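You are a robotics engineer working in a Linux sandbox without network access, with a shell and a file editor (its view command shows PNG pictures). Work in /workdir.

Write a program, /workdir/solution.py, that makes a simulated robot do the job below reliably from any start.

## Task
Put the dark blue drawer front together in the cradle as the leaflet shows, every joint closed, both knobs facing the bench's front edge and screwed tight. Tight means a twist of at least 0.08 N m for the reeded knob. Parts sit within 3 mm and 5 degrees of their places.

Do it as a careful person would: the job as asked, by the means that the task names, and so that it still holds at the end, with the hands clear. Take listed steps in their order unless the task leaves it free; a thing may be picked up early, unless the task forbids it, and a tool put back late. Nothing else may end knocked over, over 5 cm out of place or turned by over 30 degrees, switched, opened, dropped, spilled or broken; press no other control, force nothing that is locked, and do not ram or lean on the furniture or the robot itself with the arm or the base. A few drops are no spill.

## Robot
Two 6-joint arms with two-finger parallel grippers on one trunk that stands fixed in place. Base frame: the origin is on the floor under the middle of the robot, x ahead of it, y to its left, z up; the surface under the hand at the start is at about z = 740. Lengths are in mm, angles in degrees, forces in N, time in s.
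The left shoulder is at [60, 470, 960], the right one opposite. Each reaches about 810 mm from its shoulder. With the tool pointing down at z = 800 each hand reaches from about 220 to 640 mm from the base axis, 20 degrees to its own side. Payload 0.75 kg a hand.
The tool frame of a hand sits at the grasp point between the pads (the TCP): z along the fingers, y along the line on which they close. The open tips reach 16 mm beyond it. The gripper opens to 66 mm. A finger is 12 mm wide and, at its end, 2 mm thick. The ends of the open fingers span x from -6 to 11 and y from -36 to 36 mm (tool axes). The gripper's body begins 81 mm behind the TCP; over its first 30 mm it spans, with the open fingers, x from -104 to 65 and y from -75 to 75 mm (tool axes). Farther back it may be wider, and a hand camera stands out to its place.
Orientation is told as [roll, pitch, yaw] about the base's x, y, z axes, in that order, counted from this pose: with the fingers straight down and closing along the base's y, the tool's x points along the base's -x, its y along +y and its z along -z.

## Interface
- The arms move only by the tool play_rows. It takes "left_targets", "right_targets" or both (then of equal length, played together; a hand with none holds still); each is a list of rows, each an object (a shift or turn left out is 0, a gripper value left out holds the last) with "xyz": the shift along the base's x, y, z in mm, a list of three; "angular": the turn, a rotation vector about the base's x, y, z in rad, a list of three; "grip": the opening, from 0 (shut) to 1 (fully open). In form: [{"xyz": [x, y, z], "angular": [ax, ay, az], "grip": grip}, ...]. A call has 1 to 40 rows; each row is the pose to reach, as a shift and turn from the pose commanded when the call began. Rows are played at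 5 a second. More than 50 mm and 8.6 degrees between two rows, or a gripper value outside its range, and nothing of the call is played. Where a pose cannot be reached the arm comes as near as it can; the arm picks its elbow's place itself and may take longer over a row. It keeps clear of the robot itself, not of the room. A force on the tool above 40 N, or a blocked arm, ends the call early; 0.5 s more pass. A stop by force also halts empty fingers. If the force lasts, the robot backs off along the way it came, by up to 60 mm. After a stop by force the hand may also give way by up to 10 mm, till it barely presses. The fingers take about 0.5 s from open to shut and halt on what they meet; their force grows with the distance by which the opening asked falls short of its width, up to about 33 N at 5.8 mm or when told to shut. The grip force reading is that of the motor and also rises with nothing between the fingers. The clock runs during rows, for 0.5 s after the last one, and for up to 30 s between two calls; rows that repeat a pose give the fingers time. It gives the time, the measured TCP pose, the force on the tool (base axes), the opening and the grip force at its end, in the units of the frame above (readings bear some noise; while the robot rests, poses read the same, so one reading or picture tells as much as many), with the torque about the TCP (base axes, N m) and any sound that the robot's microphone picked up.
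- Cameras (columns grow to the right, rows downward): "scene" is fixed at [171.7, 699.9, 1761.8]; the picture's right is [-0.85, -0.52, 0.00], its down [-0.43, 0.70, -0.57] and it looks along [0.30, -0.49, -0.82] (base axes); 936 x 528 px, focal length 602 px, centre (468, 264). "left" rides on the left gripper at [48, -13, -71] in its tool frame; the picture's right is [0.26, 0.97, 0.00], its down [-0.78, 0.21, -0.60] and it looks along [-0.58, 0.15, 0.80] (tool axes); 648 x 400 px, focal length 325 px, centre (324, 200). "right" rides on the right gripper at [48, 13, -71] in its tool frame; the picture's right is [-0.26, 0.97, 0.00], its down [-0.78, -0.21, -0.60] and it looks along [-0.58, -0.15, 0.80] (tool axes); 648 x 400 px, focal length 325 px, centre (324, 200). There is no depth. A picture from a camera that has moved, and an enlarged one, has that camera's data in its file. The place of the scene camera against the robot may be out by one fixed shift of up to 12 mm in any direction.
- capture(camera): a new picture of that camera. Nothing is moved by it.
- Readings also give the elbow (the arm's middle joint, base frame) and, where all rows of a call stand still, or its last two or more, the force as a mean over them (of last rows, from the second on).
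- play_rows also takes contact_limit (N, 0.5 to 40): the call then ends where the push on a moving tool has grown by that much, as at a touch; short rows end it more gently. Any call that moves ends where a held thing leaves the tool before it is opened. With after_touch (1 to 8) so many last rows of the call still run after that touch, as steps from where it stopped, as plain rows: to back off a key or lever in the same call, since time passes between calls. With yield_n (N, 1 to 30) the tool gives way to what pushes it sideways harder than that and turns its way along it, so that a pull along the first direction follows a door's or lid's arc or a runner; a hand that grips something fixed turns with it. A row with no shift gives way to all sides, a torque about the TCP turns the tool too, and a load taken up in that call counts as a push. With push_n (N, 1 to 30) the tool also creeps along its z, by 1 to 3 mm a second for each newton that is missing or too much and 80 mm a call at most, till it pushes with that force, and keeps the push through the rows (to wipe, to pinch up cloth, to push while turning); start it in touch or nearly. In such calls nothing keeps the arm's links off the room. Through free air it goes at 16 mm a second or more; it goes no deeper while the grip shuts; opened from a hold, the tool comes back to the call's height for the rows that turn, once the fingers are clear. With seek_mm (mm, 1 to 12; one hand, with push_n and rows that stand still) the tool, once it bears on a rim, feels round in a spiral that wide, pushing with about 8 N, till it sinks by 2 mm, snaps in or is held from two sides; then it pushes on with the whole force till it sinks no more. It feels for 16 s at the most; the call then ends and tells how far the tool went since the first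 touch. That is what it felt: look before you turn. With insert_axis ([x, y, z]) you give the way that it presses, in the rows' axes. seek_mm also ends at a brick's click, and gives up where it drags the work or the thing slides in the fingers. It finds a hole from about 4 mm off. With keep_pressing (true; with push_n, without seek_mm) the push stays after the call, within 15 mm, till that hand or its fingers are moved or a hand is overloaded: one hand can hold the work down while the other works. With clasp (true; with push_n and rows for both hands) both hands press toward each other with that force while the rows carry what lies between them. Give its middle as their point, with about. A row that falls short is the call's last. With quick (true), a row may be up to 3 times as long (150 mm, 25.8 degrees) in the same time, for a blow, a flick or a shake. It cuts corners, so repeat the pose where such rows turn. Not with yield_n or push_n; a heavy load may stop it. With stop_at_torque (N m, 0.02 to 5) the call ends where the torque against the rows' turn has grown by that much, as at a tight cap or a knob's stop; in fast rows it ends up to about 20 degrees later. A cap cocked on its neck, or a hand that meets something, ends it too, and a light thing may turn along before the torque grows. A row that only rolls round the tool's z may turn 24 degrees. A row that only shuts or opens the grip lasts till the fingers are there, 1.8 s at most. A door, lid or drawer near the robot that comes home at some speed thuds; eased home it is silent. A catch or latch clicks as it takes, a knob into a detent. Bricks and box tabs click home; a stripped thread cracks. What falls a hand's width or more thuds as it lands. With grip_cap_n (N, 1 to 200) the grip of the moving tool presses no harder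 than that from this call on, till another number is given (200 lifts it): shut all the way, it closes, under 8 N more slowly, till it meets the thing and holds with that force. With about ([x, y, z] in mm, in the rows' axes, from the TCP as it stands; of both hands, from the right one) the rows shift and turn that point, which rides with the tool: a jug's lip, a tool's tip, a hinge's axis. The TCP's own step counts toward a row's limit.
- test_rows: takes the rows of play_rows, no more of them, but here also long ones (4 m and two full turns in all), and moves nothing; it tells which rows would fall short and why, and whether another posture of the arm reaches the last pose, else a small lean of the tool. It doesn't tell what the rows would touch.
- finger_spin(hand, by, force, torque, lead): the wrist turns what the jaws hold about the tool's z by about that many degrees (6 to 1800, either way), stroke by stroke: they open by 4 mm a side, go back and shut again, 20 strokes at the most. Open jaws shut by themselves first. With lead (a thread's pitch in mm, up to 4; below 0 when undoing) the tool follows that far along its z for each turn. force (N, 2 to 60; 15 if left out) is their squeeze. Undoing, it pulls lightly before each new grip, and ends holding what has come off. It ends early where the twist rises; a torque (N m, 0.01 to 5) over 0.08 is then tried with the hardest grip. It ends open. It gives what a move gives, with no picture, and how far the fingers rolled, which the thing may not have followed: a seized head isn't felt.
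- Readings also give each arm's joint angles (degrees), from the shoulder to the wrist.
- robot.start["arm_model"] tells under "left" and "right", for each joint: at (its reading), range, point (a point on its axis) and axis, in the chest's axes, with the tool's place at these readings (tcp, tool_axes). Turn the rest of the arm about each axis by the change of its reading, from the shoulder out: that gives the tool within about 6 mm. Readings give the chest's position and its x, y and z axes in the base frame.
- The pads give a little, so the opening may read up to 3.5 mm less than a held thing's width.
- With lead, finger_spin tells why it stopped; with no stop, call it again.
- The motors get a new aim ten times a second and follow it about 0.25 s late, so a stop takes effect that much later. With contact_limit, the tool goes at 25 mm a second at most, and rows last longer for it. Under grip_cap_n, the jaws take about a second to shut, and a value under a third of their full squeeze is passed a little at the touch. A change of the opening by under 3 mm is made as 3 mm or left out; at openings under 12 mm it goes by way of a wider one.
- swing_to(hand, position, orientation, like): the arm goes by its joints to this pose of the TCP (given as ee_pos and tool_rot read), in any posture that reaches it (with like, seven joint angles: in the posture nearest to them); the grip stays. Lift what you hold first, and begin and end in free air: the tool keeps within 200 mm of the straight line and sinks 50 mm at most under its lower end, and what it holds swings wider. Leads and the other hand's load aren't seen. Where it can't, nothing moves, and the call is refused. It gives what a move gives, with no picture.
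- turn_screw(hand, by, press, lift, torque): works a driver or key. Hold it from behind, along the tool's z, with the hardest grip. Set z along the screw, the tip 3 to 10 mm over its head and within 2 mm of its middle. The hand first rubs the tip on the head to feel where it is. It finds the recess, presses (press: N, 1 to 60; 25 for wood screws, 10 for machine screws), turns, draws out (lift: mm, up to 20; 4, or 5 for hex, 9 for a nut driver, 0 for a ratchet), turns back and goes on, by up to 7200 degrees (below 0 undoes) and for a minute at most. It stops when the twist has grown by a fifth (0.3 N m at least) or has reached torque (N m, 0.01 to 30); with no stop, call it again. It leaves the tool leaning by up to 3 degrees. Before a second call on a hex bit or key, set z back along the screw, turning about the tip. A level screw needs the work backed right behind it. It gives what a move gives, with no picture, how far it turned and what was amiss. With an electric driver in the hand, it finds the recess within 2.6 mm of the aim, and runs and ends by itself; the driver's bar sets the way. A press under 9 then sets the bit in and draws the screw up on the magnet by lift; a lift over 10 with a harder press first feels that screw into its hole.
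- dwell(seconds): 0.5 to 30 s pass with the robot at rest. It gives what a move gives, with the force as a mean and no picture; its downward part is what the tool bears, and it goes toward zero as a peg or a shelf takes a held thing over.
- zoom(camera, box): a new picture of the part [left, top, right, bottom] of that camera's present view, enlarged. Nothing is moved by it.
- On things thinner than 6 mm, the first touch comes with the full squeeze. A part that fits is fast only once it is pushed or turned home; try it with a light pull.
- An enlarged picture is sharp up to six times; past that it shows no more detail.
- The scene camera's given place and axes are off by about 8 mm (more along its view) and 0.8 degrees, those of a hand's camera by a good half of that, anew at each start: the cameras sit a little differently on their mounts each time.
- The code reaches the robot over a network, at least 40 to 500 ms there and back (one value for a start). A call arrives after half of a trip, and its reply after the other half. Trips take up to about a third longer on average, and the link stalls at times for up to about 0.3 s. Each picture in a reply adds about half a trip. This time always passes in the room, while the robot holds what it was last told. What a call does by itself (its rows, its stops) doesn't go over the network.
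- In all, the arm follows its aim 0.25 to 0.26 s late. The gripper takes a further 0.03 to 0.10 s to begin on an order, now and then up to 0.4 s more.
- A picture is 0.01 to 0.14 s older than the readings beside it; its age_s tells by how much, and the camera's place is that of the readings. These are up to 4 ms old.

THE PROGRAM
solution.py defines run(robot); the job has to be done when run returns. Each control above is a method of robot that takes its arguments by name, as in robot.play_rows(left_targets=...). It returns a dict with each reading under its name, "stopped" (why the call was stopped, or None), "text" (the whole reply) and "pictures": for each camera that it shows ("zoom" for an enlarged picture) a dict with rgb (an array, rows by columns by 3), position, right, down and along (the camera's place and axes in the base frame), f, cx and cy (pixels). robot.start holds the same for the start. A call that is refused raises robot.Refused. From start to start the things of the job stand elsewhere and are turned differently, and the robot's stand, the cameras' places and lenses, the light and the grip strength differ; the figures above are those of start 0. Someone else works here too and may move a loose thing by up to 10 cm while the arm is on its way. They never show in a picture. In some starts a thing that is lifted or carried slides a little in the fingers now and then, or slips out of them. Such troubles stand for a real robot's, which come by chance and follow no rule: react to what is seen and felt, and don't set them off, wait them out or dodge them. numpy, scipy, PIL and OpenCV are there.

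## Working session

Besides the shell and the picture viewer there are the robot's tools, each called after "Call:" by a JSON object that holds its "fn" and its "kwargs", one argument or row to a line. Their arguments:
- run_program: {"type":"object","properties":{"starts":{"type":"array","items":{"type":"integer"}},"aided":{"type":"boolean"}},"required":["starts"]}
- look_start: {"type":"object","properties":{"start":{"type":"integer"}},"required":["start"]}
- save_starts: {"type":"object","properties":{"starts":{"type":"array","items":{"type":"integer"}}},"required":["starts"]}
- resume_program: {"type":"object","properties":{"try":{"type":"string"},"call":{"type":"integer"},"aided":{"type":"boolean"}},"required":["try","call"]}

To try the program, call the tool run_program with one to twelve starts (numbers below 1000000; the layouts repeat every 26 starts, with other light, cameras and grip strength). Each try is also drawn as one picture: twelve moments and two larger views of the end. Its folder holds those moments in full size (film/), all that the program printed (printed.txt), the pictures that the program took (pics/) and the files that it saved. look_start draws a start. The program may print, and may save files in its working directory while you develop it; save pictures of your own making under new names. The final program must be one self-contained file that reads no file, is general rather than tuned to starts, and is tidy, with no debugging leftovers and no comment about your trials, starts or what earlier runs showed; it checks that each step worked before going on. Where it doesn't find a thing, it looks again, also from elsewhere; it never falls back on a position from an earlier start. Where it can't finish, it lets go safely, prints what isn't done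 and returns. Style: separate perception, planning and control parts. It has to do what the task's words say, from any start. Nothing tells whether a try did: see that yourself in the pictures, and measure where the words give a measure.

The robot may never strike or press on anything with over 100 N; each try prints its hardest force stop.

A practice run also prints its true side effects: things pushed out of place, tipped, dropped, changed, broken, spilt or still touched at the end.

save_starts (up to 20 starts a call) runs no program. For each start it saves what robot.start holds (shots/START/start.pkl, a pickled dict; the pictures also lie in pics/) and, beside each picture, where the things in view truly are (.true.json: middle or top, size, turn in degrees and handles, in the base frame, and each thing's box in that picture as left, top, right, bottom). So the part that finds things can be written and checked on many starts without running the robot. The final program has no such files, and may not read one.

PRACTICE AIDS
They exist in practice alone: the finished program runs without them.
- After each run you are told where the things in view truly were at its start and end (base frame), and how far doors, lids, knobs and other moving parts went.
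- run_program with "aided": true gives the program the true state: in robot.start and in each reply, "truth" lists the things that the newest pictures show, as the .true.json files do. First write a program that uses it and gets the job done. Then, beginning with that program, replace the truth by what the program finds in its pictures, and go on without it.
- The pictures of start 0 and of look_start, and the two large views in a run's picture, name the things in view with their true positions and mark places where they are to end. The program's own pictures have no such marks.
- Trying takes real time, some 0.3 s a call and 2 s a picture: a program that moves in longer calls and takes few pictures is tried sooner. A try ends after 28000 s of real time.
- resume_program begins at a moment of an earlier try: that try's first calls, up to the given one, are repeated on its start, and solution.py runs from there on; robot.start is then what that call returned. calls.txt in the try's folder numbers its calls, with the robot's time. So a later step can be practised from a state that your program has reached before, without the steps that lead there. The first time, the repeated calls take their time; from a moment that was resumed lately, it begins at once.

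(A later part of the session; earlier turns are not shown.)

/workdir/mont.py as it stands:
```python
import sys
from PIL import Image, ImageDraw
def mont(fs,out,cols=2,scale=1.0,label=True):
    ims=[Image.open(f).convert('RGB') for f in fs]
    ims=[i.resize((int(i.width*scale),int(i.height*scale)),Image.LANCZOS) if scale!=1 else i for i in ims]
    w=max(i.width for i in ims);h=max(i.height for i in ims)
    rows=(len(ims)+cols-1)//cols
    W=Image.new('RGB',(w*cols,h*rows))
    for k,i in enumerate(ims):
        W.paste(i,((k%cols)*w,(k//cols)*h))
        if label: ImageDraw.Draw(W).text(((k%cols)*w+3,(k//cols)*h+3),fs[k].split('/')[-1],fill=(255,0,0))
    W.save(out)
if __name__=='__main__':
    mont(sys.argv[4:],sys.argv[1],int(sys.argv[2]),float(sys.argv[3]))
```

Call:
{"fn": "run_program", "kwargs": {
  "starts": [183,185,188,191,193,195,199,200,202,203,205,206]
}}

```text
start 183: the program ran to its end; ended at 1043 s after 744 calls; force stops 0; side effects: none; picture: runs/033_start183/film.png
truly, at the start (base frame, mm): frame rail middle [387.0, 77.0, 762.0], turned -87.0 degrees; frame rail middle [307.0, 30.0, 750.0], turned -91.0 degrees; frame stile middle [332.0, 392.0, 750.0], turned 1.0 degrees; frame muntin middle [438.0, 382.0, 750.0], turned 31.0 degrees; frame stile middle [566.0, 349.0, 750.0], turned 29.0 degrees; infill panel middle [494.0, 74.0, 762.0], turned -173.0 degrees; infill panel middle [588.0, -144.0, 758.0], turned 125.0 degrees; reeded knob middle [377.0, 525.0, 754.0], turned 35.0 degrees; reeded knob middle [424.0, -332.0, 754.0], turned 141.0 degrees
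truly, at the end (base frame, mm): frame rail middle [471.0, 91.0, 774.0], turned -90.0 degrees; frame rail middle [472.0, 91.0, 920.0], turned -90.0 degrees; frame stile middle [472.0, -66.0, 847.0], turned 90.0 degrees; frame muntin middle [472.0, 91.0, 847.0], turned -90.0 degrees; frame stile middle [472.0, 249.0, 847.0], turned -90.0 degrees; infill panel middle [466.0, 169.0, 846.0], turned -90.0 degrees; infill panel middle [466.0, 13.0, 846.0], turned -90.0 degrees; reeded knob middle [453.0, 169.0, 846.0], turned 90.0 degrees; reeded knob middle [453.0, 13.0, 846.0], turned -90.0 degrees
Setback: the panel isn't where it should be
The drawer front is done.

start 185: the program ran to its end; ended at 960 s after 690 calls; force stops 0; side effects: none; picture: runs/033_start185/film.png
truly, at the start (base frame, mm): frame rail middle [416.0, 59.0, 762.0], turned -89.0 degrees; frame rail middle [340.0, 62.0, 750.0], turned -96.0 degrees; frame stile middle [311.0, 400.0, 750.0], turned -5.0 degrees; frame muntin middle [395.0, 406.0, 750.0], turned -2.0 degrees; frame stile middle [507.0, 419.0, 750.0], turned -24.0 degrees; infill panel middle [365.0, -213.0, 764.0], turned -90.0 degrees; infill panel middle [581.0, -137.0, 758.0], turned -123.0 degrees; reeded knob middle [509.0, 564.0, 754.0], turned -40.0 degrees; reeded knob middle [431.0, -415.0, 754.0], turned 140.0 degrees
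truly, at the end (base frame, mm): frame rail middle [472.0, 91.0, 774.0], turned -90.0 degrees; frame rail middle [472.0, 92.0, 920.0], turned -90.0 degrees; frame stile middle [472.0, -66.0, 847.0], turned 90.0 degrees; frame muntin middle [472.0, 91.0, 847.0], turned -90.0 degrees; frame stile middle [472.0, 249.0, 847.0], turned -90.0 degrees; infill panel middle [466.0, 12.0, 846.0], turned -90.0 degrees; infill panel middle [466.0, 170.0, 846.0], turned -90.0 degrees; reeded knob middle [453.0, 170.0, 846.0], turned -90.0 degrees; reeded knob middle [453.0, 12.0, 846.0], turned -90.0 degrees
The drawer front is done.

start 188: the program ran to its end; ended at 1058 s after 730 calls; force stops 0; side effects: none; picture: runs/033_start188/film.png
truly, at the start (base frame, mm): frame rail middle [417.0, 91.0, 762.0], turned -91.0 degrees; frame rail middle [340.0, 168.0, 750.0], turned -96.0 degrees; frame stile middle [331.0, 477.0, 750.0], turned 8.0 degrees; frame muntin middle [415.0, 498.0, 750.0], turned 10.0 degrees; frame stile middle [548.0, 370.0, 750.0], turned 13.0 degrees; infill panel middle [455.0, -197.0, 764.0], turned -103.0 degrees; infill panel middle [586.0, 33.0, 750.0], turned 100.0 degrees; reeded knob middle [438.0, 632.0, 754.0], turned -72.0 degrees; reeded knob middle [602.0, -216.0, 754.0], turned -175.0 degrees
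truly, at the end (base frame, mm): frame rail middle [471.0, 139.0, 774.0], turned -90.0 degrees; frame rail middle [471.0, 139.0, 920.0], turned -90.0 degrees; frame stile middle [471.0, 296.0, 847.0], turned -90.0 degrees; frame muntin middle [472.0, 139.0, 847.0], turned -90.0 degrees; frame stile middle [472.0, -19.0, 847.0], turned 90.0 degrees; infill panel middle [465.0, 59.0, 846.0], turned 90.0 degrees; infill panel middle [465.0, 217.0, 846.0], turned -90.0 degrees; reeded knob middle [453.0, 217.0, 846.0], turned -90.0 degrees; reeded knob middle [453.0, 59.0, 846.0], turned -94.0 degrees
Setback: the arm was stopped: out of reach
The drawer front is done.

start 191: the program ran to its end; ended at 1030 s after 680 calls; force stops 0; side effects: none; picture: runs/033_start191/film.png
truly, at the start (base frame, mm): frame rail middle [395.0, 163.0, 762.0], turned 91.0 degrees; frame rail middle [327.0, 151.0, 750.0], turned -89.0 degrees; frame stile middle [315.0, 439.0, 750.0], turned 7.0 degrees; frame muntin middle [395.0, 437.0, 750.0], turned -1.0 degrees; frame stile middle [477.0, 463.0, 750.0], turned -2.0 degrees; infill panel middle [400.0, -155.0, 764.0], turned -118.0 degrees; infill panel middle [580.0, -102.0, 759.0], turned 8.0 degrees; reeded knob middle [337.0, 638.0, 754.0], turned -62.0 degrees; reeded knob middle [451.0, -320.0, 754.0], turned 112.0 degrees; leaflet middle [632.0, 497.0, 873.0], turned -91.0 degrees
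truly, at the end (base frame, mm): frame rail middle [471.0, 139.0, 774.0], turned -90.0 degrees; frame rail middle [472.0, 139.0, 920.0], turned -90.0 degrees; frame stile middle [471.0, 297.0, 847.0], turned -90.0 degrees; frame muntin middle [472.0, 139.0, 847.0], turned -90.0 degrees; frame stile middle [472.0, -19.0, 847.0], turned 90.0 degrees; infill panel middle [465.0, 60.0, 846.0], turned -90.0 degrees; infill panel middle [465.0, 217.0, 846.0], turned -90.0 degrees; reeded knob middle [453.0, 217.0, 846.0], turned 91.0 degrees; leaflet middle [632.0, 497.0, 873.0], turned -91.0 degrees
Setback: the knob isn't where it should be
Setback: the knob isn't where it should be
Setback: the knob isn't where it should be
Setback: the knob isn't where it should be
Setback: the knob isn't where it should be
Setback: the knob isn't where it should be
Setback: the knob isn't where it should be
Not done: right knob

start 193: the program ran to its end; ended at 1355 s after 770 calls; force stops 0; side effects: none; picture: runs/033_start193/film.png
truly, at the start (base frame, mm): frame rail middle [403.0, 101.0, 762.0], turned -96.0 degrees; frame rail middle [310.0, 116.0, 750.0], turned -88.0 degrees; frame stile middle [330.0, 413.0, 750.0], turned -8.0 degrees; frame muntin middle [412.0, 427.0, 750.0], turned 8.0 degrees; frame stile middle [510.0, 419.0, 750.0], turned -24.0 degrees; infill panel middle [538.0, -282.0, 760.0], turned 100.0 degrees; infill panel middle [604.0, 65.0, 750.0], turned 12.0 degrees; reeded knob middle [475.0, 589.0, 754.0], turned -144.0 degrees; reeded knob middle [329.0, -455.0, 754.0], turned -138.0 degrees; leaflet middle [780.0, 386.0, 873.0], turned -78.0 degrees
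truly, at the end (base frame, mm): frame rail middle [471.0, 91.0, 774.0], turned -90.0 degrees; frame rail middle [472.0, 91.0, 920.0], turned -90.0 degrees; frame stile middle [472.0, 249.0, 847.0], turned -90.0 degrees; frame muntin middle [472.0, 91.0, 847.0], turned -90.0 degrees; frame stile middle [472.0, -66.0, 847.0], turned 90.0 degrees; infill panel middle [466.0, 13.0, 846.0], turned -90.0 degrees; infill panel middle [466.0, 171.0, 846.0], turned -90.0 degrees; reeded knob middle [453.0, 171.0, 846.0], turned 90.0 degrees; reeded knob middle [453.0, 13.0, 846.0], turned -90.0 degrees
The drawer front is done.

start 195: the program ran to its end; ended at 1017 s after 757 calls; force stops 0; side effects: none; picture: runs/033_start195/film.png
truly, at the start (base frame, mm): frame rail middle [399.0, -107.0, 762.0], turned -89.0 degrees; frame rail middle [315.0, -156.0, 750.0], turned -92.0 degrees; frame stile middle [334.0, 197.0, 750.0], turned 3.0 degrees; frame muntin middle [403.0, 238.0, 750.0], turned 0.0 degrees; frame stile middle [515.0, 206.0, 750.0], turned -16.0 degrees; infill panel middle [476.0, -563.0, 750.0], turned 161.0 degrees; infill panel middle [572.0, -278.0, 756.0], turned 80.0 degrees; reeded knob middle [472.0, 333.0, 754.0], turned 50.0 degrees; reeded knob middle [446.0, -351.0, 754.0], turned 110.0 degrees; leaflet middle [711.0, 207.0, 873.0], turned -99.0 degrees
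truly, at the end (base frame, mm): frame rail middle [472.0, -109.0, 774.0], turned -90.0 degrees; frame rail middle [471.0, -109.0, 920.0], turned -90.0 degrees; frame stile middle [471.0, -266.0, 847.0], turned 90.0 degrees; frame muntin middle [472.0, -109.0, 847.0], turned 90.0 degrees; frame stile middle [472.0, 49.0, 847.0], turned -90.0 degrees; infill panel middle [465.0, -188.0, 846.0], turned -90.0 degrees; infill panel middle [465.0, -30.0, 846.0], turned 90.0 degrees; reeded knob middle [453.0, -30.0, 846.0], turned 90.0 degrees; reeded knob middle [453.0, -188.0, 846.0], turned -90.0 degrees
The drawer front is done.

start 199: the program ran to its end; ended at 588 s after 330 calls; force stops 0; side effects: front panel2 is still touched; picture: runs/033_start199/film.png
truly, at the start (base frame, mm): frame rail middle [600.0, 159.0, 762.0], turned 74.0 degrees; frame rail middle [365.0, 112.0, 750.0], turned -95.0 degrees; frame stile middle [320.0, 387.0, 750.0], turned 0.0 degrees; frame muntin middle [393.0, 400.0, 750.0], turned -7.0 degrees; frame stile middle [522.0, 445.0, 750.0], turned 6.0 degrees; infill panel middle [354.0, -201.0, 764.0], turned 10.0 degrees; infill panel middle [592.0, -159.0, 758.0], turned 104.0 degrees; reeded knob middle [439.0, 533.0, 754.0], turned -100.0 degrees; reeded knob middle [402.0, -359.0, 754.0], turned -5.0 degrees
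truly, at the end (base frame, mm): frame rail middle [471.0, 90.0, 774.0], turned 90.0 degrees; frame rail middle [365.0, 112.0, 750.0], turned -95.0 degrees; frame stile middle [471.0, 248.0, 847.0], turned -89.0 degrees; frame muntin middle [471.0, 91.0, 847.0], turned 90.0 degrees; frame stile middle [471.0, -67.0, 847.0], turned 90.0 degrees; infill panel middle [465.0, 13.0, 846.0], turned -90.0 degrees; infill panel middle [295.0, -465.0, 1015.0], turned 92.0 degrees; reeded knob middle [439.0, 533.0, 754.0], turned -100.0 degrees; reeded knob middle [402.0, -359.0, 754.0], turned -5.0 degrees
Setback: the upright isn't where it should be
Setback: the panel isn't where it should be
Setback: the panel isn't where it should be
Setback: the panel isn't where it should be
Setback: there is no room to lay the panel down
Setback: there is no room to lay the panel down
Setback: there is no room to lay the panel down
Setback: there is no room to lay the panel down
Not done: left panel, top rail, left knob, right knob

start 200: the program ran to its end; ended at 1351 s after 852 calls; force stops 0; side effects: none; picture: runs/033_start200/film.png
truly, at the start (base frame, mm): frame rail middle [389.0, 127.0, 762.0], turned -90.0 degrees; frame rail middle [320.0, 106.0, 750.0], turned -93.0 degrees; frame stile middle [307.0, 418.0, 750.0], turned 0.0 degrees; frame muntin middle [391.0, 420.0, 750.0], turned 10.0 degrees; frame stile middle [491.0, 388.0, 750.0], turned -1.0 degrees; infill panel middle [460.0, -204.0, 764.0], turned 4.0 degrees; infill panel middle [615.0, 53.0, 750.0], turned 130.0 degrees; reeded knob middle [322.0, 531.0, 754.0], turned 39.0 degrees; reeded knob middle [331.0, -314.0, 754.0], turned -2.0 degrees; leaflet middle [674.0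, 399.0, 873.0], turned -100.0 degrees
truly, at the end (base frame, mm): frame rail middle [471.0, 91.0, 774.0], turned -90.0 degrees; frame rail middle [472.0, 91.0, 920.0], turned -90.0 degrees; frame stile middle [472.0, -66.0, 847.0], turned 90.0 degrees; frame muntin middle [472.0, 91.0, 847.0], turned -90.0 degrees; frame stile middle [472.0, 249.0, 847.0], turned -90.0 degrees; infill panel middle [466.0, 13.0, 846.0], turned 90.0 degrees; infill panel middle [465.0, 171.0, 846.0], turned 90.0 degrees; reeded knob middle [453.0, 171.0, 846.0], turned -90.0 degrees; reeded knob middle [453.0, 13.0, 846.0], turned -90.0 degrees; leaflet middle [674.0, 399.0, 873.0], turned -100.0 degrees
Setback: the panel isn't where it should be
The drawer front is done.

start 202: the program ran to its end; ended at 1117 s after 770 calls; force stops 0; side effects: none; picture: runs/033_start202/film.png
truly, at the start (base frame, mm): frame rail middle [394.0, -3.0, 762.0], turned -91.0 degrees; frame rail middle [324.0, 2.0, 750.0], turned -94.0 degrees; frame stile middle [318.0, 274.0, 750.0], turned 3.0 degrees; frame muntin middle [416.0, 267.0, 750.0], turned 1.0 degrees; frame stile middle [507.0, 285.0, 750.0], turned 6.0 degrees; infill panel middle [365.0, -313.0, 764.0], turned -90.0 degrees; infill panel middle [462.0, -470.0, 750.0], turned -22.0 degrees; reeded knob middle [511.0, 437.0, 754.0], turned -14.0 degrees; reeded knob middle [587.0, -122.0, 754.0], turned 123.0 degrees; leaflet middle [653.0, 363.0, 873.0], turned -90.0 degrees
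truly, at the end (base frame, mm): frame rail middle [472.0, -11.0, 774.0], turned -90.0 degrees; frame rail middle [472.0, -11.0, 920.0], turned -90.0 degrees; frame stile middle [472.0, 146.0, 847.0], turned -90.0 degrees; frame muntin middle [472.0, -11.0, 847.0], turned -90.0 degrees; frame stile middle [472.0, -169.0, 847.0], turned 90.0 degrees; infill panel middle [466.0, 67.0, 846.0], turned 90.0 degrees; infill panel middle [466.0, -90.0, 846.0], turned -90.0 degrees; reeded knob middle [453.0, 67.0, 846.0], turned -90.0 degrees; leaflet middle [653.0, 363.0, 873.0], turned -90.0 degrees
Setback: the left stile isn't home
Setback: the left stile isn't home
Setback: there is no way for the right arm
Setback: the knob isn't where it should be
The drawer front is done.

start 203: the program ran to its end; ended at 1336 s after 755 calls; force stops 0; side effects: none; picture: runs/033_start203/film.png
truly, at the start (base frame, mm): frame rail middle [395.0, 8.0, 762.0], turned -88.0 degrees; frame rail middle [319.0, 68.0, 750.0], turned -89.0 degrees; frame stile middle [312.0, 355.0, 750.0], turned 4.0 degrees; frame muntin middle [401.0, 299.0, 750.0], turned -13.0 degrees; frame stile middle [485.0, 354.0, 750.0], turned 6.0 degrees; infill panel middle [409.0, -351.0, 759.0], turned -39.0 degrees; infill panel middle [600.0, -136.0, 750.0], turned 83.0 degrees; reeded knob middle [340.0, 466.0, 754.0], turned -54.0 degrees; reeded knob middle [577.0, -353.0, 754.0], turned -40.0 degrees
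truly, at the end (base frame, mm): frame rail middle [472.0, 41.0, 774.0], turned -90.0 degrees; frame rail middle [472.0, 41.0, 920.0], turned -90.0 degrees; frame stile middle [472.0, -116.0, 847.0], turned 90.0 degrees; frame muntin middle [472.0, 41.0, 847.0], turned -90.0 degrees; frame stile middle [472.0, 199.0, 847.0], turned -90.0 degrees; infill panel middle [466.0, -38.0, 846.0], turned -90.0 degrees; infill panel middle [466.0, 121.0, 846.0], turned 90.0 degrees; reeded knob middle [453.0, 121.0, 846.0], turned -90.0 degrees; reeded knob middle [453.0, -38.0, 846.0], turned 90.0 degrees
The drawer front is done.

start 205: the program ran to its end; ended at 989 s after 720 calls; force stops 0; side effects: none; picture: runs/033_start205/film.png
truly, at the start (base frame, mm): frame rail middle [411.0, -13.0, 762.0], turned -90.0 degrees; frame rail middle [336.0, 0.0, 750.0], turned -89.0 degrees; frame stile middle [322.0, 303.0, 750.0], turned 4.0 degrees; frame muntin middle [428.0, 277.0, 750.0], turned -4.0 degrees; frame stile middle [533.0, 311.0, 750.0], turned 0.0 degrees; infill panel middle [353.0, -293.0, 764.0], turned 12.0 degrees; infill panel middle [533.0, -38.0, 759.0], turned -96.0 degrees; reeded knob middle [393.0, 507.0, 754.0], turned -58.0 degrees; reeded knob middle [511.0, -404.0, 754.0], turned 102.0 degrees
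truly, at the end (base frame, mm): frame rail middle [472.0, -11.0, 774.0], turned -90.0 degrees; frame rail middle [472.0, -12.0, 920.0], turned -90.0 degrees; frame stile middle [472.0, -169.0, 847.0], turned 90.0 degrees; frame muntin middle [472.0, -11.0, 847.0], turned -90.0 degrees; frame stile middle [472.0, 146.0, 847.0], turned -90.0 degrees; infill panel middle [466.0, -90.0, 846.0], turned -90.0 degrees; infill panel middle [466.0, 67.0, 846.0], turned -90.0 degrees; reeded knob middle [453.0, 67.0, 846.0], turned 90.0 degrees; reeded knob middle [453.0, -90.0, 846.0], turned 90.0 degrees
The drawer front is done.

start 206: the program ran to its end; ended at 1116 s after 768 calls; force stops 0; side effects: none; picture: runs/033_start206/film.png
truly, at the start (base frame, mm): frame rail middle [394.0, 118.0, 762.0], turned -85.0 degrees; frame rail middle [320.0, 106.0, 750.0], turned -89.0 degrees; frame stile middle [315.0, 426.0, 750.0], turned 1.0 degrees; frame muntin middle [403.0, 399.0, 750.0], turned 0.0 degrees; frame stile middle [475.0, 386.0, 750.0], turned -3.0 degrees; infill panel middle [419.0, -188.0, 764.0], turned 70.0 degrees; infill panel middle [606.0, -174.0, 758.0], turned -35.0 degrees; reeded knob middle [478.0, 506.0, 754.0], turned 159.0 degrees; reeded knob middle [411.0, -347.0, 754.0], turned 102.0 degrees; leaflet middle [721.0, 341.0, 873.0], turned -71.0 degrees
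truly, at the end (base frame, mm): frame rail middle [471.0, 91.0, 774.0], turned -90.0 degrees; frame rail middle [472.0, 91.0, 920.0], turned -90.0 degrees; frame stile middle [472.0, 249.0, 847.0], turned -90.0 degrees; frame muntin middle [472.0, 91.0, 847.0], turned -90.0 degrees; frame stile middle [472.0, -66.0, 847.0], turned 90.0 degrees; infill panel middle [465.0, 12.0, 846.0], turned 90.0 degrees; infill panel middle [465.0, 170.0, 846.0], turned -90.0 degrees; reeded knob middle [453.0, 170.0, 846.0], turned 90.0 degrees; reeded knob middle [453.0, 12.0, 846.0], turned 90.0 degrees
The drawer front is done.
```

```bash
cd /workdir && for s in 191 199 202; do echo "=== $s"; grep -E "SETBACK|PICK|PASS|INSERT|INSPECT|TIGHT|LAY|END|!" runs/033_start$s/log.txt | cut -c1-200 | tail -60; done
```

```text
=== 191
[18 36] PICK rail 19 left w20 at[ 0. -4. 12.] z[ 0.  0. -1.] x[0. 1. 0.] cost 0.2 q [ 43.  32.  91.  -1.  56. -46.] bottom rail
[27 50] INSERT bottom rail left cost 0.1 q [ 39.  42.  68.  -2.  68. 129.]
[70 96] PICK upright 44 left w45 at[-11.  -0. -19.] z[0.9 0.  0.5] x[ 0.5  0.  -0.9] cost 0.5 q [ -19.   11.  139.   40.   44. -135.] left stile
[80 115] INSERT left stile left cost 0.1 q [  37.    9.  134. -120.   36.  -36.]
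[118 154] PICK upright 51 left w45 at[-11.   0.   1.] z[ 0.9  0.  -0.5] x[0.5 0.  0.9] cost 1.3 q [ 15.  32. 100. -32.  58. 122.] right stile
[127 174] INSERT right stile left cost 0.7 q [ 66.  50.  63. -73.  60. -77.]
[160 222] PICK upright 37 left w45 at[-7.  0.  8.] z[ 0.9  0.  -0.5] x[-0.5  0.  -0.9] cost 0.3 q [-12.  21. 121.  36.  49.  50.] muntin
[169 242] INSERT muntin left cost 0.0 q [ 55.  26. 108. -94.  47. 127.]
[202 276] PICK panel 26 right w5 at[-20.  -3.   8.] z[ 0.9  0.2 -0.4] x[-0.5  0.3 -0.8] cost 0.6 q [29. 35. 90. 31. 64. 64.] right panel
[211 293] INSERT right panel right cost 0.4 q [ 67.  40.  60. -66.  54. 110.]
[258 351] PICK panel 60 right w5 at[-23.  -3.   3.] z[ 0.8  0.5 -0.5] x[ 0.6 -0.5  0.5] cost 3.0 q [ 30.  47.  70.  28.  37. -40.] left panel
[266 367] PASS panel 60 w8 at[ -0.  -5. -47.] z[0.  0.3 0.9] x[ 0.   0.9 -0.3] cost 1.6 [384.2  67.8 962.1]
[283 388] INSERT left panel left cost 0.3 q [ 23.  19.  67.  19.  86. 113.]
[342 450] PICK rail 12 right w45 at[-10.  31.   0.] z[ 0.8 -0.6  0. ] x[0.6 0.8 0. ] cost 3.8 q [ 61.  50.  69.  31.  34. -52.] top rail
[351 463] PASS rail 12 w20 at[  0.  -4. -12.] z[0.  0.3 1. ] x[ 0.   1.  -0.3] cost 1.2 [410.1  43.8 943.3]
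[365 479] INSERT top rail left cost 0.0 q [ 34.  27.  67.  11.  75. 122.]
[401 514] PICK knob 57 left w30 at[-30.  -1.   2.] z[ 0.9  0.2 -0.3] x[ 0.3 -0.5  0.8] cost 0.2 q [-18.  19. 119. -22.  54. 130.] left knob
[410 532] INSERT left knob left cost 0.1 q [  51.   18.  137. -131.   55.   13.]
[434 568] TIGHTEN left knob
[534 727] TIGHT False
[546 741] TIGHT True
[558 765] INSPECT [] [] 0.3 [-0.6 -0.7 -0. ] [ 0.6 -0.4  0.7] [-0.1 -1.9 -0.8] [ 0.1 -0.1  0.4] [ 0.1 -0.3 -1.1] [-0.2 -0.1 -1.7] [ 0.3 -0.8  0.3] [-0.3 -1.3 -1.5]
[559 767] PICK knob 82 right w30 at[-29.  -0.  -0.] z[1. 0. 0.] x[ 0.  0. -1.] cost 6.0 q [ 21.  25. 105.   0.  50. -27.] right knob
[569 780] LAY knob 82 [313.5 -47.7 740. ] cost 0.8
[570 786]   ! play_rows stopped in row 10 (right hand): the held thing left the tool; the commanded pose is now the measured one | stopped in row 10 (right hand): the held thing left the tool; the com
[570 786] SETBACK Lost("the knob isn't where it should be") ['fill', 'deliver', 'move_aside', 'lay_down', 'travel', 'follow']
[586 825] PICK knob 119 right w30 at[-28.  -0.   6.] z[ 0.7  0.  -0.7] x[-0.7  0.  -0.7] cost 6.6 q [ 63.  41.  92. -40.  62. 125.] right knob
[588 829] SETBACK Lost("the knob isn't where it should be") ['fill', 'pick', 'close_on', 'find', 'expect']
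[604 866] PICK knob 319 right w30 at[-22.  -0.   7.] z[ 0.  0. -1.] x[1. 0. 0.] cost 7.1 q [ 47.  29. 102. -15.  41.  56.] right knob
[606 871] SETBACK Lost("the knob isn't where it should be") ['fill', 'pick', 'close_on', 'find', 'expect']
[622 902] PICK knob 341 right w30 at[-28.  -0.   6.] z[ 0.7  0.  -0.7] x[-0.7  0.  -0.7] cost 6.6 q [ 63.  40.  94. -42.  58. 123.] right knob
[624 906] SETBACK Lost("the knob isn't where it should be") ['fill', 'pick', 'close_on', 'find', 'expect']
[640 938] PICK knob 393 right w30 at[-28.  -0.   6.] z[ 0.7  0.  -0.7] x[-0.7  0.  -0.7] cost 6.6 q [ 62.  40.  94. -42.  58. 123.] right knob
[642 943] SETBACK Lost("the knob isn't where it should be") ['fill', 'pick', 'close_on', 'find', 'expect']
[658 974] PICK knob 445 right w30 at[-28.  -0.   6.] z[ 0.7  0.  -0.7] x[-0.7  0.  -0.7] cost 6.6 q [ 62.  41.  93. -42.  59. 123.] right knob
[660 979] SETBACK Lost("the knob isn't where it should be") ['fill', 'pick', 'close_on', 'find', 'expect']
[676 1015] PICK knob 512 right w30 at[-28.  -0.   6.] z[ 0.7  0.  -0.7] x[-0.7  0.  -0.7] cost 6.6 q [ 63.  42.  92. -42.  59. 123.] right knob
[678 1019] SETBACK Lost("the knob isn't where it should be") ['fill', 'pick', 'close_on', 'find', 'expect']
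[680 1030] END Not done: right knob
=== 199
[18 36] PICK rail 11 left w20 at[-2.  4. 12.] z[ 0.2 -0.3 -0.9] x[ 0.  -1.   0.3] cost 2.7 q [25. 48. 63. 15. 52. 93.] bottom rail
[26 50] INSERT bottom rail left cost 0.1 q [ 38.  40.  72.  13.  58. 123.]
[48 77] PICK upright 32 left w45 at[-11.   0.  -1.] z[0.9 0.  0.5] x[ 0.5  0.  -0.9] cost 0.4 q [ -10.   34.   94.   32.   57. -113.] left stile
[57 94] INSERT left stile left cost 0.1 q [  45.   14.  129. -111.   42.  -39.]
[58 104]   ! play_rows stopped in row 29 (left hand): the held thing left the tool; the commanded pose is now the measured one | stopped in row 29 (left hand): the held thing left the tool; the comman
[58 104] SETBACK Lost("the upright isn't where it should be") ['fill', 'deliver', 'insert', 'travel', 'follow']
[77 154] PICK upright 38 left w45 at[-11.   0.  -1.] z[0.9 0.  0.5] x[ 0.5  0.  -0.9] cost 0.5 q [  -5.    9.  141.   43.   41. -131.] left stile
[86 172] INSERT left stile left cost 0.1 q [  45.   14.  129. -111.   42.  -39.]
[125 218] PICK upright 64 left w45 at[-8.  0.  4.] z[1. 0. 0.] x[ 0.  0. -1.] cost 2.0 q [   8.   39.   80.   -0.   60. -149.] right stile
[133 236] PASS upright 64 w20 at[ -0.  -5. -34.] z[0.  0.3 0.9] x[ 0.   0.9 -0.3] cost 1.4 [382.2  43.8 865. ]
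[150 275] INSERT right stile right cost 0.0 q [ 39.  36.  63.  16.  68. 125.]
[192 321] PICK upright 25 left w45 at[-8.  0. -6.] z[1.  0.  0.3] x[-0.3  0.   1. ] cost 0.2 q [ 23.  18. 121. -21.  46. -60.] muntin
[200 336] INSERT muntin left cost 0.1 q [ 62.  35. 100. -99.  61. 134.]
[229 375] PICK panel 49 right w5 at[-20.   3.  -8.] z[ 0.9 -0.2  0.4] x[-0.5 -0.3  0.8] cost 0.4 q [ 50.  40.  81. -12.  84. -23.] right panel
[239 403] INSERT right panel right cost 0.1 q [ 65.  31.  76. -72.  50. 117.]
[276 450] PICK panel 16 right w5 at[-23.  -0.  -2.] z[0.9 0.  0.5] x[ 0.5  0.  -0.9] cost 2.8 q [33. 49. 61. -8. 52. 23.] left panel
[285 467] PASS panel 16 w8 at[ 0.  5. 47.] z[ 0.  -0.3 -0.9] x[ 0.  -0.9  0.3] cost 1.7 [372.4 -17.7 954.9]
[301 506] SETBACK Lost("the panel isn't where it should be") ['fill', 'deliver', 'pass_on', 'close_on']
[302 507] PASS panel 16 w8 at[ 0.  5. 47.] z[ 0.  -0.3 -0.9] x[ 0.  -0.9  0.3] cost 1.6 [366.   58.4 931. ]
[306 524] SETBACK Lost("the panel isn't where it should be") ['deliver', 'pass_on', 'find', 'expect']
[307 526] PASS panel 16 w8 at[ 0.  5. 47.] z[ 0.  -0.3 -0.9] x[ 0.  -0.9  0.3] cost 1.8 [ 368.3   81.1 1003.3]
[322 554] SETBACK Lost("the panel isn't where it should be") ['deliver', 'pass_on', 'close_on']
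[323 555] SETBACK Setback('there is no room to lay the panel down') ['deliver', 'move_aside']
[324 560] SETBACK Setback('there is no room to lay the panel down') ['deliver', 'move_aside']
[325 565] SETBACK Setback('there is no room to lay the panel down') ['deliver', 'move_aside']
[326 570] SETBACK Setback('there is no room to lay the panel down') []
[330 588] END Not done: left panel, top rail, left knob, right knob
=== 202
[16 35] PICK rail 43 left w20 at[ 0. 32. 12.] z[ 0.  -0.3 -1. ] x[ 0.  -1.   0.3] cost 1.4 q [ 49.  40.  78.  12.  51. 131.] bottom rail
[26 53] INSERT bottom rail left cost 0.7 q [ 43.  53.  47.  11.  70. 131.]
[61 86] PICK knob 66 right w30 at[-29.  -0.  -5.] z[0.8 0.  0.6] x[ 0.6  0.  -0.8] cost 7.2 q [ 26.  47.  71.  32.  36. -55.] None
[69 99] LAY knob 66 [ 600.2 -446.3  740. ] cost 1.2
[79 114] PICK upright 52 left w45 at[-7.  0. -8.] z[0.9 0.  0.5] x[-0.5  0.   0.9] cost 0.7 q [ 19.  11. 140.  56.  30.  63.] left stile
[89 134] INSERT left stile left cost 0.0 q [ 54.  24. 109. -91.  46. 125.]
[129 170] SETBACK Setback("the left stile isn't home") ['fill', 'deliver', 'insert', 'fit', 'check_home']
[157 196] SETBACK Setback("the left stile isn't home") ['reseat', 'fit', 'check_home']
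[193 248] PICK upright 17 left w45 at[-10.  -0. -17.] z[1.  0.  0.3] x[ 0.3  0.  -1. ] cost 2.1 q [ 14.  32.  96.  18.  48. -81.] right stile
[201 264] PASS upright 17 w20 at[ 0.  2. 36.] z[ 0.   0.3 -0.9] x[ 0.  -0.9 -0.3] cost 1.3 [381.1 -68.5 923.1]
[204 277] SETBACK Setback('there is no way for the right arm') ['fill', 'deliver', 'pass_on', 'travel']
[205 278] PASS upright 17 w20 at[ 0.  2. 36.] z[ 0.   0.3 -0.9] x[ 0.  -0.9 -0.3] cost 1.0 [385.7 -89.3 922.1]
[219 294] INSERT right stile right cost 0.0 q [ 30.  29.  74.  19.  69. -66.]
[253 325] PICK upright 24 left w45 at[-7.  0. -8.] z[0.9 0.  0.5] x[-0.5  0.   0.9] cost 0.6 q [ 14.  23. 118.  43.  40.  72.] muntin
[261 341] INSERT muntin left cost 0.3 q [ 65.  45.  71. -74.  57. 106.]
[292 383] PICK panel 62 right w5 at[-21.  -0.   6.] z[ 1.   0.  -0.3] x[-0.3  0.  -1. ] cost 0.2 q [  9.  31.  97. -14.  61. -52.] right panel
[301 405] INSERT right panel right cost 0.1 q [ 63.  24.  94. -90.  59. 115.]
[342 457] PICK panel 46 right w5 at[-23.   2.  -2.] z[ 0.9 -0.3  0.3] x[ 0.5  0.6 -0.6] cost 0.8 q [ 45.  17. 123. -39.  48. 118.] left panel
[350 469] INSERT left panel right cost 0.6 q [ 66.  40.  65. -77.  42. -40.]
[387 515] PICK rail 41 right w45 at[-8.  7.  0.] z[ 0.9 -0.3  0. ] x[-0.3 -0.9  0. ] cost 3.3 q [ 56.  38.  87.  16.  39. 138.] top rail
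[396 532] PASS rail 41 w20 at[  0. -27. -14.] z[0.  0.5 0.9] x[ 0.  -0.9  0.5] cost 2.5 [ 388.4  -13.4 1000.8]
[411 551] INSERT top rail left cost 0.0 q [ 40.  38.  52.  23.  69. -53.]
[449 584] PICK knob 66 right w30 at[-30.   1.  -2.] z[ 0.9 -0.2  0.3] x[ 0.3  0.5 -0.8] cost 0.4 q [ -2.  38.  84.  19.  45. -51.] right knob
[458 603] INSERT right knob right cost 0.2 q [ 68.  39.  92. -84.  69. -83.]
[487 650] TIGHTEN right knob
[574 795] TIGHT True
[587 819] INSPECT [] [] 0.5 [-0.4  1.  -0.2] [-0.   1.4  0.5] [-0.1  1.2  0.7] [-0.1  0.8  0.6] [-0.1  2.3 -1.3] [-0.   1.3 -0.5] [ 0.5  1.6 -0.1] [-1.1  1.8 -1.2]
[588 821] PICK knob 38 left w30 at[-30.   1.  -2.] z[ 0.9 -0.2  0.3] x[ 0.3  0.5 -0.8] cost 0.4 q [ -7.  26. 106.  29.  42. -81.] left knob
[590 825] SETBACK Lost("the knob isn't where it should be") ['fill', 'pick', 'close_on', 'find', 'expect']
[607 852] PICK knob 94 left w30 at[-30.   2.  -1.] z[ 0.9 -0.3  0.2] x[ 0.3  0.8 -0.5] cost 0.4 q [-15.  27. 104.  27.  47. -95.] left knob
[615 864] INSERT left knob left cost 0.2 q [  63.   32.  114. -124.   58.   34.]
[639 907] TIGHTEN left knob
[711 1033] TIGHT False
[728 1053] TIGHT False
[744 1070] TIGHT False
[755 1082] TIGHT True
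[767 1105] INSPECT [] [] 0.7 [-0.6 -0.1  0.3] [ 0.1 -0.7  2.1] [ 1.  -0.4 -0.1] [-0.  -0.4  0.4] [ 0.3  0.1 -0.6] [ 0.5 -0.1 -0.6] [ 0.7 -1.1  1.7] [ 0.4 -1.1 -1.5] [ 0.3  0.5 -1.5]
[770 1117] END The drawer front is done.
```

View /workdir/runs/033_start202/film.png

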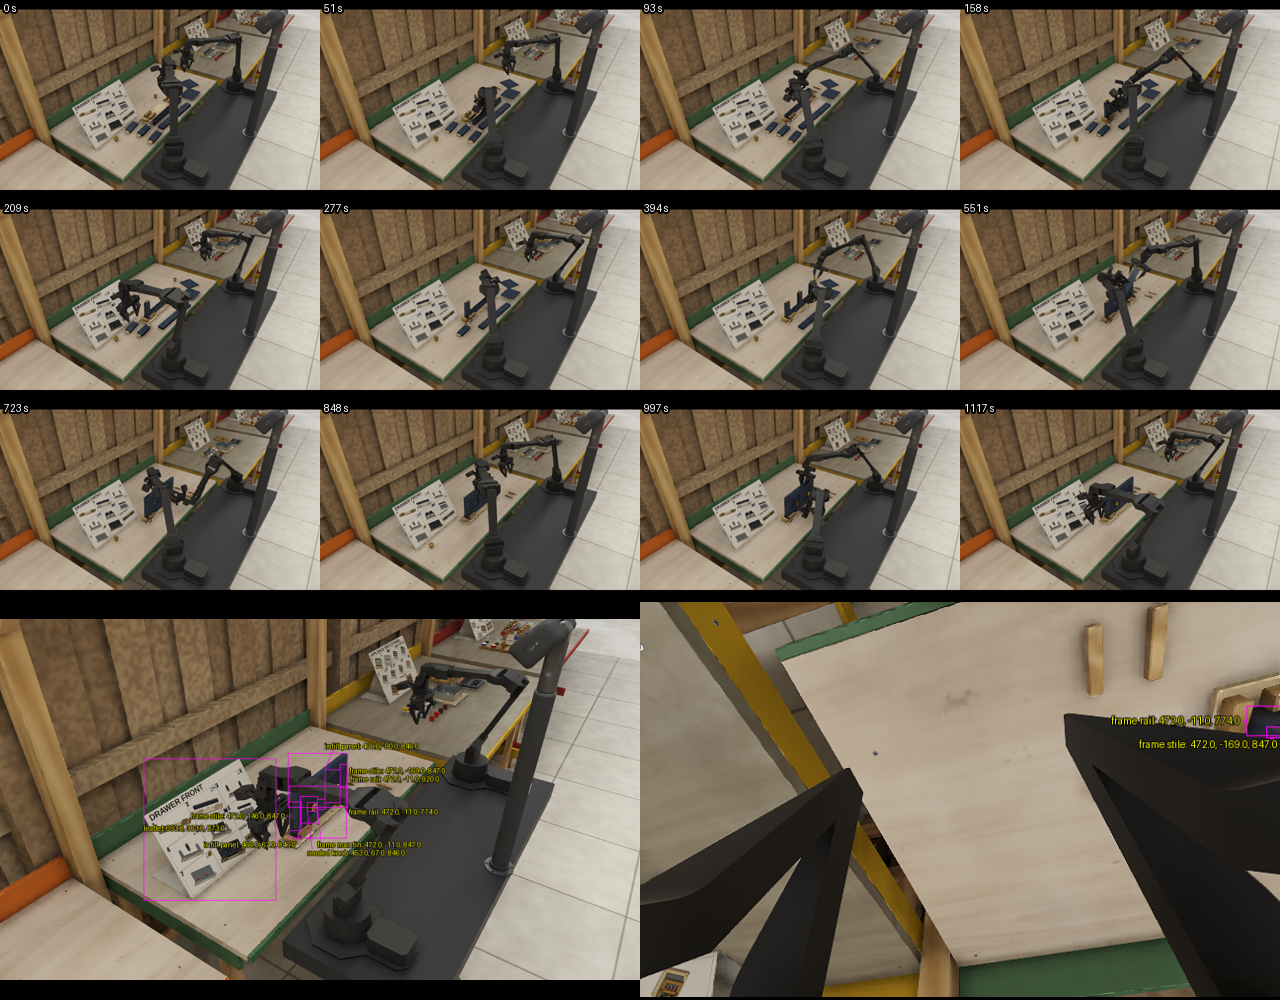

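```bash
cd /workdir && ls runs/033_start202 | tail -20; ls runs/033_start202/pics | tail -5; ls runs/033_start202/look*.jpg | tail -3; python3 mont.py /tmp/m.png 2 1 $(ls runs/033_start202/pics/*.png | tail -2)
```

```text
state0158_t197.20.pkl
state0173_t223.40.pkl
state0193_t248.30.pkl
state0205_t278.50.pkl
state0253_t324.60.pkl
state0292_t383.30.pkl
state0342_t457.00.pkl
state0387_t515.40.pkl
state0449_t584.40.pkl
state0487_t649.70.pkl
state0582_t808.40.pkl
state0588_t820.70.pkl
state0591_t826.50.pkl
state0607_t851.50.pkl
state0639_t907.20.pkl
state0763_t1096.40.pkl
state0768_t1106.80.pkl
survey0011.pkl
survey0172.pkl
survey0606.pkl
800_left.png
817_left.json
817_left.png
819_right.json
819_right.png
runs/033_start202/look0733.jpg
runs/033_start202/look0749.jpg
runs/033_start202/look0767.jpg
```

View /tmp/m.png

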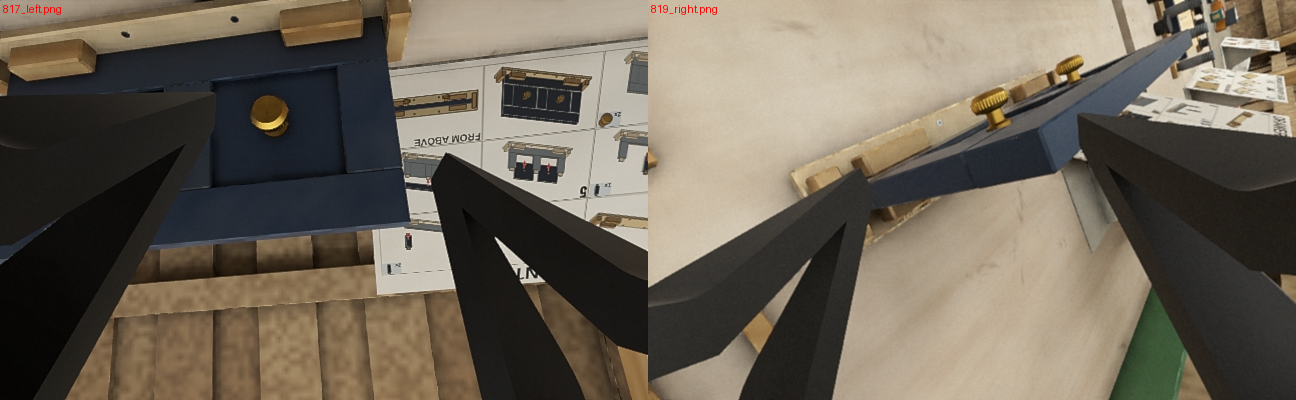

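View /workdir/runs/033_start191/film.png

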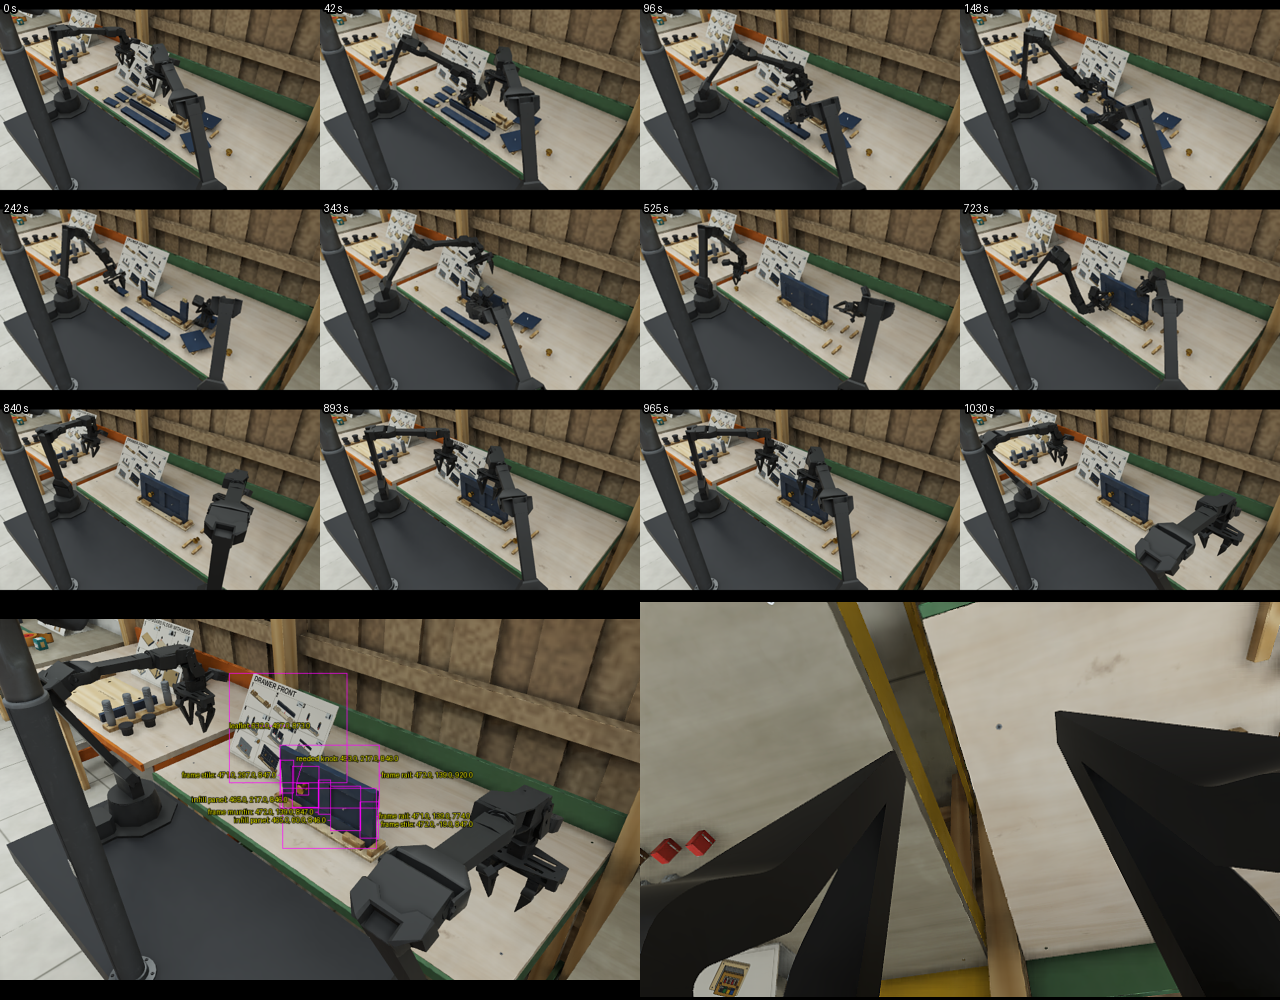

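```bash
cd /workdir && sed -n '/^\[559/,/^\[625/p' runs/033_start191/log.txt | cut -c1-260 | head -120; ls runs/033_start191 | grep -E "survey|look05[6-9]|look06"; cat exp/s1.py; cat exp/off.py
```

```text
[559 767] checkpoint
[559 767] PICK knob 82 right w30 at[-29.  -0.  -0.] z[1. 0. 0.] x[ 0.  0. -1.] cost 6.0 q [ 21.  25. 105.   0.  50. -27.] right knob
[561 771]     look knob 82 d2.7/0.7 0/0 42/54 40/52 40/53 12/26 12/45 12/41 12/47 16/51 14/52 15/39 13/45 11/41 12/40 12/42 9/36 13/39   
[563 773]     look knob 82 d0.0/0.2 0/0 51/62 52/62   
[569 780]     look knob 82 d0.7/0.7 0/0 60/64   
[569 780]   held w30 at[-27.   0.  -2.] z[1. 0. 0.] x[ 0. -0. -1.] width 28.6
[569 780] LAY knob 82 [313.5 -47.7 740. ] cost 0.8
[570 786]   ! play_rows stopped in row 10 (right hand): the held thing left the tool; the commanded pose is now the measured one | stopped in row 10 (right hand): the held thing left the tool; the commanded pose is now the measured one
[570 786] SETBACK Lost("the knob isn't where it should be") ['fill', 'deliver', 'move_aside', 'lay_down', 'travel', 'follow']
[571 787] checkpoint
[585 809] survey tied 8 of 8 ra12[475 141 920] ra19[475 141 775] pa26[475  62 846] mu37[475 142 848] st44[475 299 846] st51[475 -17 847] kn57[471 219 846] pa60[475 220 846] cr64[476 142 740] kn119[ 422 -165  751] [] 14s
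[586 825] checkpoint
[586 825] PICK knob 119 right w30 at[-28.  -0.   6.] z[ 0.7  0.  -0.7] x[-0.7  0.  -0.7] cost 6.6 q [ 63.  41.  92. -40.  62. 125.] right knob
[588 829]     look knob 119 d0.9/0.2 17/17 9/45 14/39 16/42 24/40 20/40 12/38 18/39 10/29 11/27 14/24 14/28 11/34 14/35 15/42 12/42 15/43 LOST  
[588 829] SETBACK Lost("the knob isn't where it should be") ['fill', 'pick', 'close_on', 'find', 'expect']
[589 831] checkpoint
[603 852] survey tied 8 of 8 ra12[476 144 920] ra19[476 144 775] pa26[477  65 846] mu37[477 145 848] st44[475 302 846] st51[477 -13 847] kn57[471 223 846] pa60[475 224 846] cr64[477 145 740] kn319[ 396 -154  755] [] 13s
[604 866] checkpoint
[604 866] PICK knob 319 right w30 at[-22.  -0.   7.] z[ 0.  0. -1.] x[1. 0. 0.] cost 7.1 q [ 47.  29. 102. -15.  41.  56.] right knob
[606 871]     look knob 319 d0.2/0.1 26/27 13/44 18/45 14/53 16/33 21/43 17/50 21/50 12/46 12/42 18/40 15/39 16/38 15/50 17/47 19/44 20/43 LOST  
[606 871] SETBACK Lost("the knob isn't where it should be") ['fill', 'pick', 'close_on', 'find', 'expect']
[607 873] checkpoint
[621 892] survey tied 8 of 8 ra12[477 146 920] ra19[477 145 775] pa26[478  66 846] mu37[477 146 848] st44[476 303 846] st51[478 -12 847] kn57[472 224 846] pa60[476 225 846] cr64[478 146 740] kn341[ 427 -161  751] [] 7s
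[622 902] checkpoint
[622 902] PICK knob 341 right w30 at[-28.  -0.   6.] z[ 0.7  0.  -0.7] x[-0.7  0.  -0.7] cost 6.6 q [ 63.  40.  94. -42.  58. 123.] right knob
[624 906]     look knob 341 d0.4/0.0 11/18 9/45 12/42 10/45 21/39 19/41 14/35 21/42 11/27 10/27 12/23 13/27 8/35 15/36 15/42 12/40 10/39 LOST  
[624 906] SETBACK Lost("the knob isn't where it should be") ['fill', 'pick', 'close_on', 'find', 'expect']
[625 908] checkpoint
look0561.jpg
look0561.pkl
look0563.jpg
look0563.pkl
look0569.jpg
look0569.pkl
look0588.jpg
look0588.pkl
look0606.jpg
look0606.pkl
look0624.jpg
look0624.pkl
look0642.jpg
look0642.pkl
look0660.jpg
look0660.pkl
look0678.jpg
look0678.pkl
survey0011.pkl
survey0585.pkl
survey0603.pkl
survey0621.pkl
survey0639.pkl
survey0657.pkl
survey0675.pkl
import sys; sys.path.insert(0,'/workdir/exp')
from off import *
S,V,_=load(sys.argv[1]); s=int(sys.argv[1].split('start')[1].split('/')[0])
old=Scene._try
def tr(self,views,family,kind,T,sl):
    t0=time.time(); r=old(self,views,family,kind,T,sl)
    if sys.argv[2] in ('v',family): print('  try',len(views),family,sl,T[:3,3].round(),T[:3,0].round(1),'->',r[2][:3,3].round(),r[2][:3,0].round(2),r[2][2,:3].round(2),'%.2f'%r[0],'%.1fs'%(time.time()-t0))
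    return r
if len(sys.argv)>2: Scene._try=tr
t0=time.time(); tied=S.survey(V); print(len(tied),len(V),'%.1fs'%(time.time()-t0),compare(S,s),S.missing())
f=S.fit(tied,S.things,False); print([(t.name,'%.2f/%d'%f.support(t.frame)) for t in S.things])
sheet([draw(S,[v]) for v in V],3)
import os,sys,pickle,json,time,glob
for f in sorted(glob.glob('/workdir/'+os.environ.get('DEV','dev')+'/[a-y]_*.py')): exec(compile(open(f).read(),f,'exec'))
np.set_printoptions(precision=2,suppress=True,linewidth=190)
def overlay_k(rgb,E,shift=None,k=1,gam=0.7):
    im=cv2.resize((255*(rgb/255.)**gam).astype(np.uint8),None,fx=k,fy=k,interpolation=cv2.INTER_CUBIC)
    for e in E:
        sh=np.zeros_like(e.pixels) if shift is None else shift
        if hasattr(e,'offsets'): w,t=e.misfit(sh,np.full(len(sh),1.5))
        else: t=np.ones(len(sh))
        for u,n,tt,f in zip(e.pixels+sh,e.normal,t,e.firm):
            c=((0,255,0) if f else (0,220,255)) if tt>0.2 else (255,0,0)
            a=((u+0.5)*k-0.5); tn=np.array([n[1],-n[0]])*2*k
            cv2.line(im,tuple((16*(a-tn)).astype(int).tolist()),tuple((16*(a+tn)).astype(int).tolist()),c,1,cv2.LINE_AA,4)
    return im
def sheet(ims,cols,path='/tmp/a.png'):
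    h=max(i.shape[0] for i in ims); w=max(i.shape[1] for i in ims)
    W=np.zeros((h*((len(ims)+cols-1)//cols),w*cols,3),np.uint8)
    for k,i in enumerate(ims): W[k//cols*h:k//cols*h+i.shape[0],k%cols*w:k%cols*w+i.shape[1]]=i
    cv2.imwrite(path,W[...,::-1])
def truth(s):
    th={}
    for f in glob.glob(f'/workdir/shots/{s%26}/pics/*.true.json'):
        for t in json.load(open(f))['things']: th[(t['name'],tuple(t['centre']))]=t
    return [t for t in th.values() if t['name']!='leaflet']
def compare(S,s):
    tr=truth(s); o=[]
    for t in S.things:
        T=S.pose(t); c=apply(T,(t.kind.probes.min(0)+t.kind.probes.max(0))/2)
        if t.family=='cradle': o.append('cradle %s %.1f'%(T[:2,3].round(1),np.degrees(np.arctan2(T[1,0],T[0,0])))); continue
        m=min(tr,key=lambda x:np.linalg.norm(x['centre']-c)); o.append('%s/%s%s'%(t.family[:2],m['name'].split()[-1][:2],(c-m['centre']).round(0).astype(int)))
    return ' '.join(o)
def readq(r): return {h:joint_angles(h,tool_reading(r,h)) for h in SIDE},{h:r[h+'_grip_width'] for h in SIDE}

def load(path):
    """scene, views, extra of a stashed look or survey"""
    S,V,X=loads(open(path,'rb').read()); S.__dict__.setdefault('fallen',set()); d=os.path.dirname(path)
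    calls=[int(l.split()[0]) for l in open(d+'/calls.txt') if 'capture' in l or 'zoom' in l]
    files=dict(zip(calls[::-1],sorted(glob.glob(d+'/pics/*.png'),key=lambda f:int(os.path.basename(f).split('_')[0]))[::-1]))
    for v in V:
        f=[files[v.picture.call]]
        rgb=cv2.imread(f[0])[...,::-1]; p=Picture(dict(v.picture.info,rgb=rgb),v.picture.balance); p.rgb=rgb; p.info=v.picture.info; p.call=v.picture.call; v.picture=p
    return S,V,X
```

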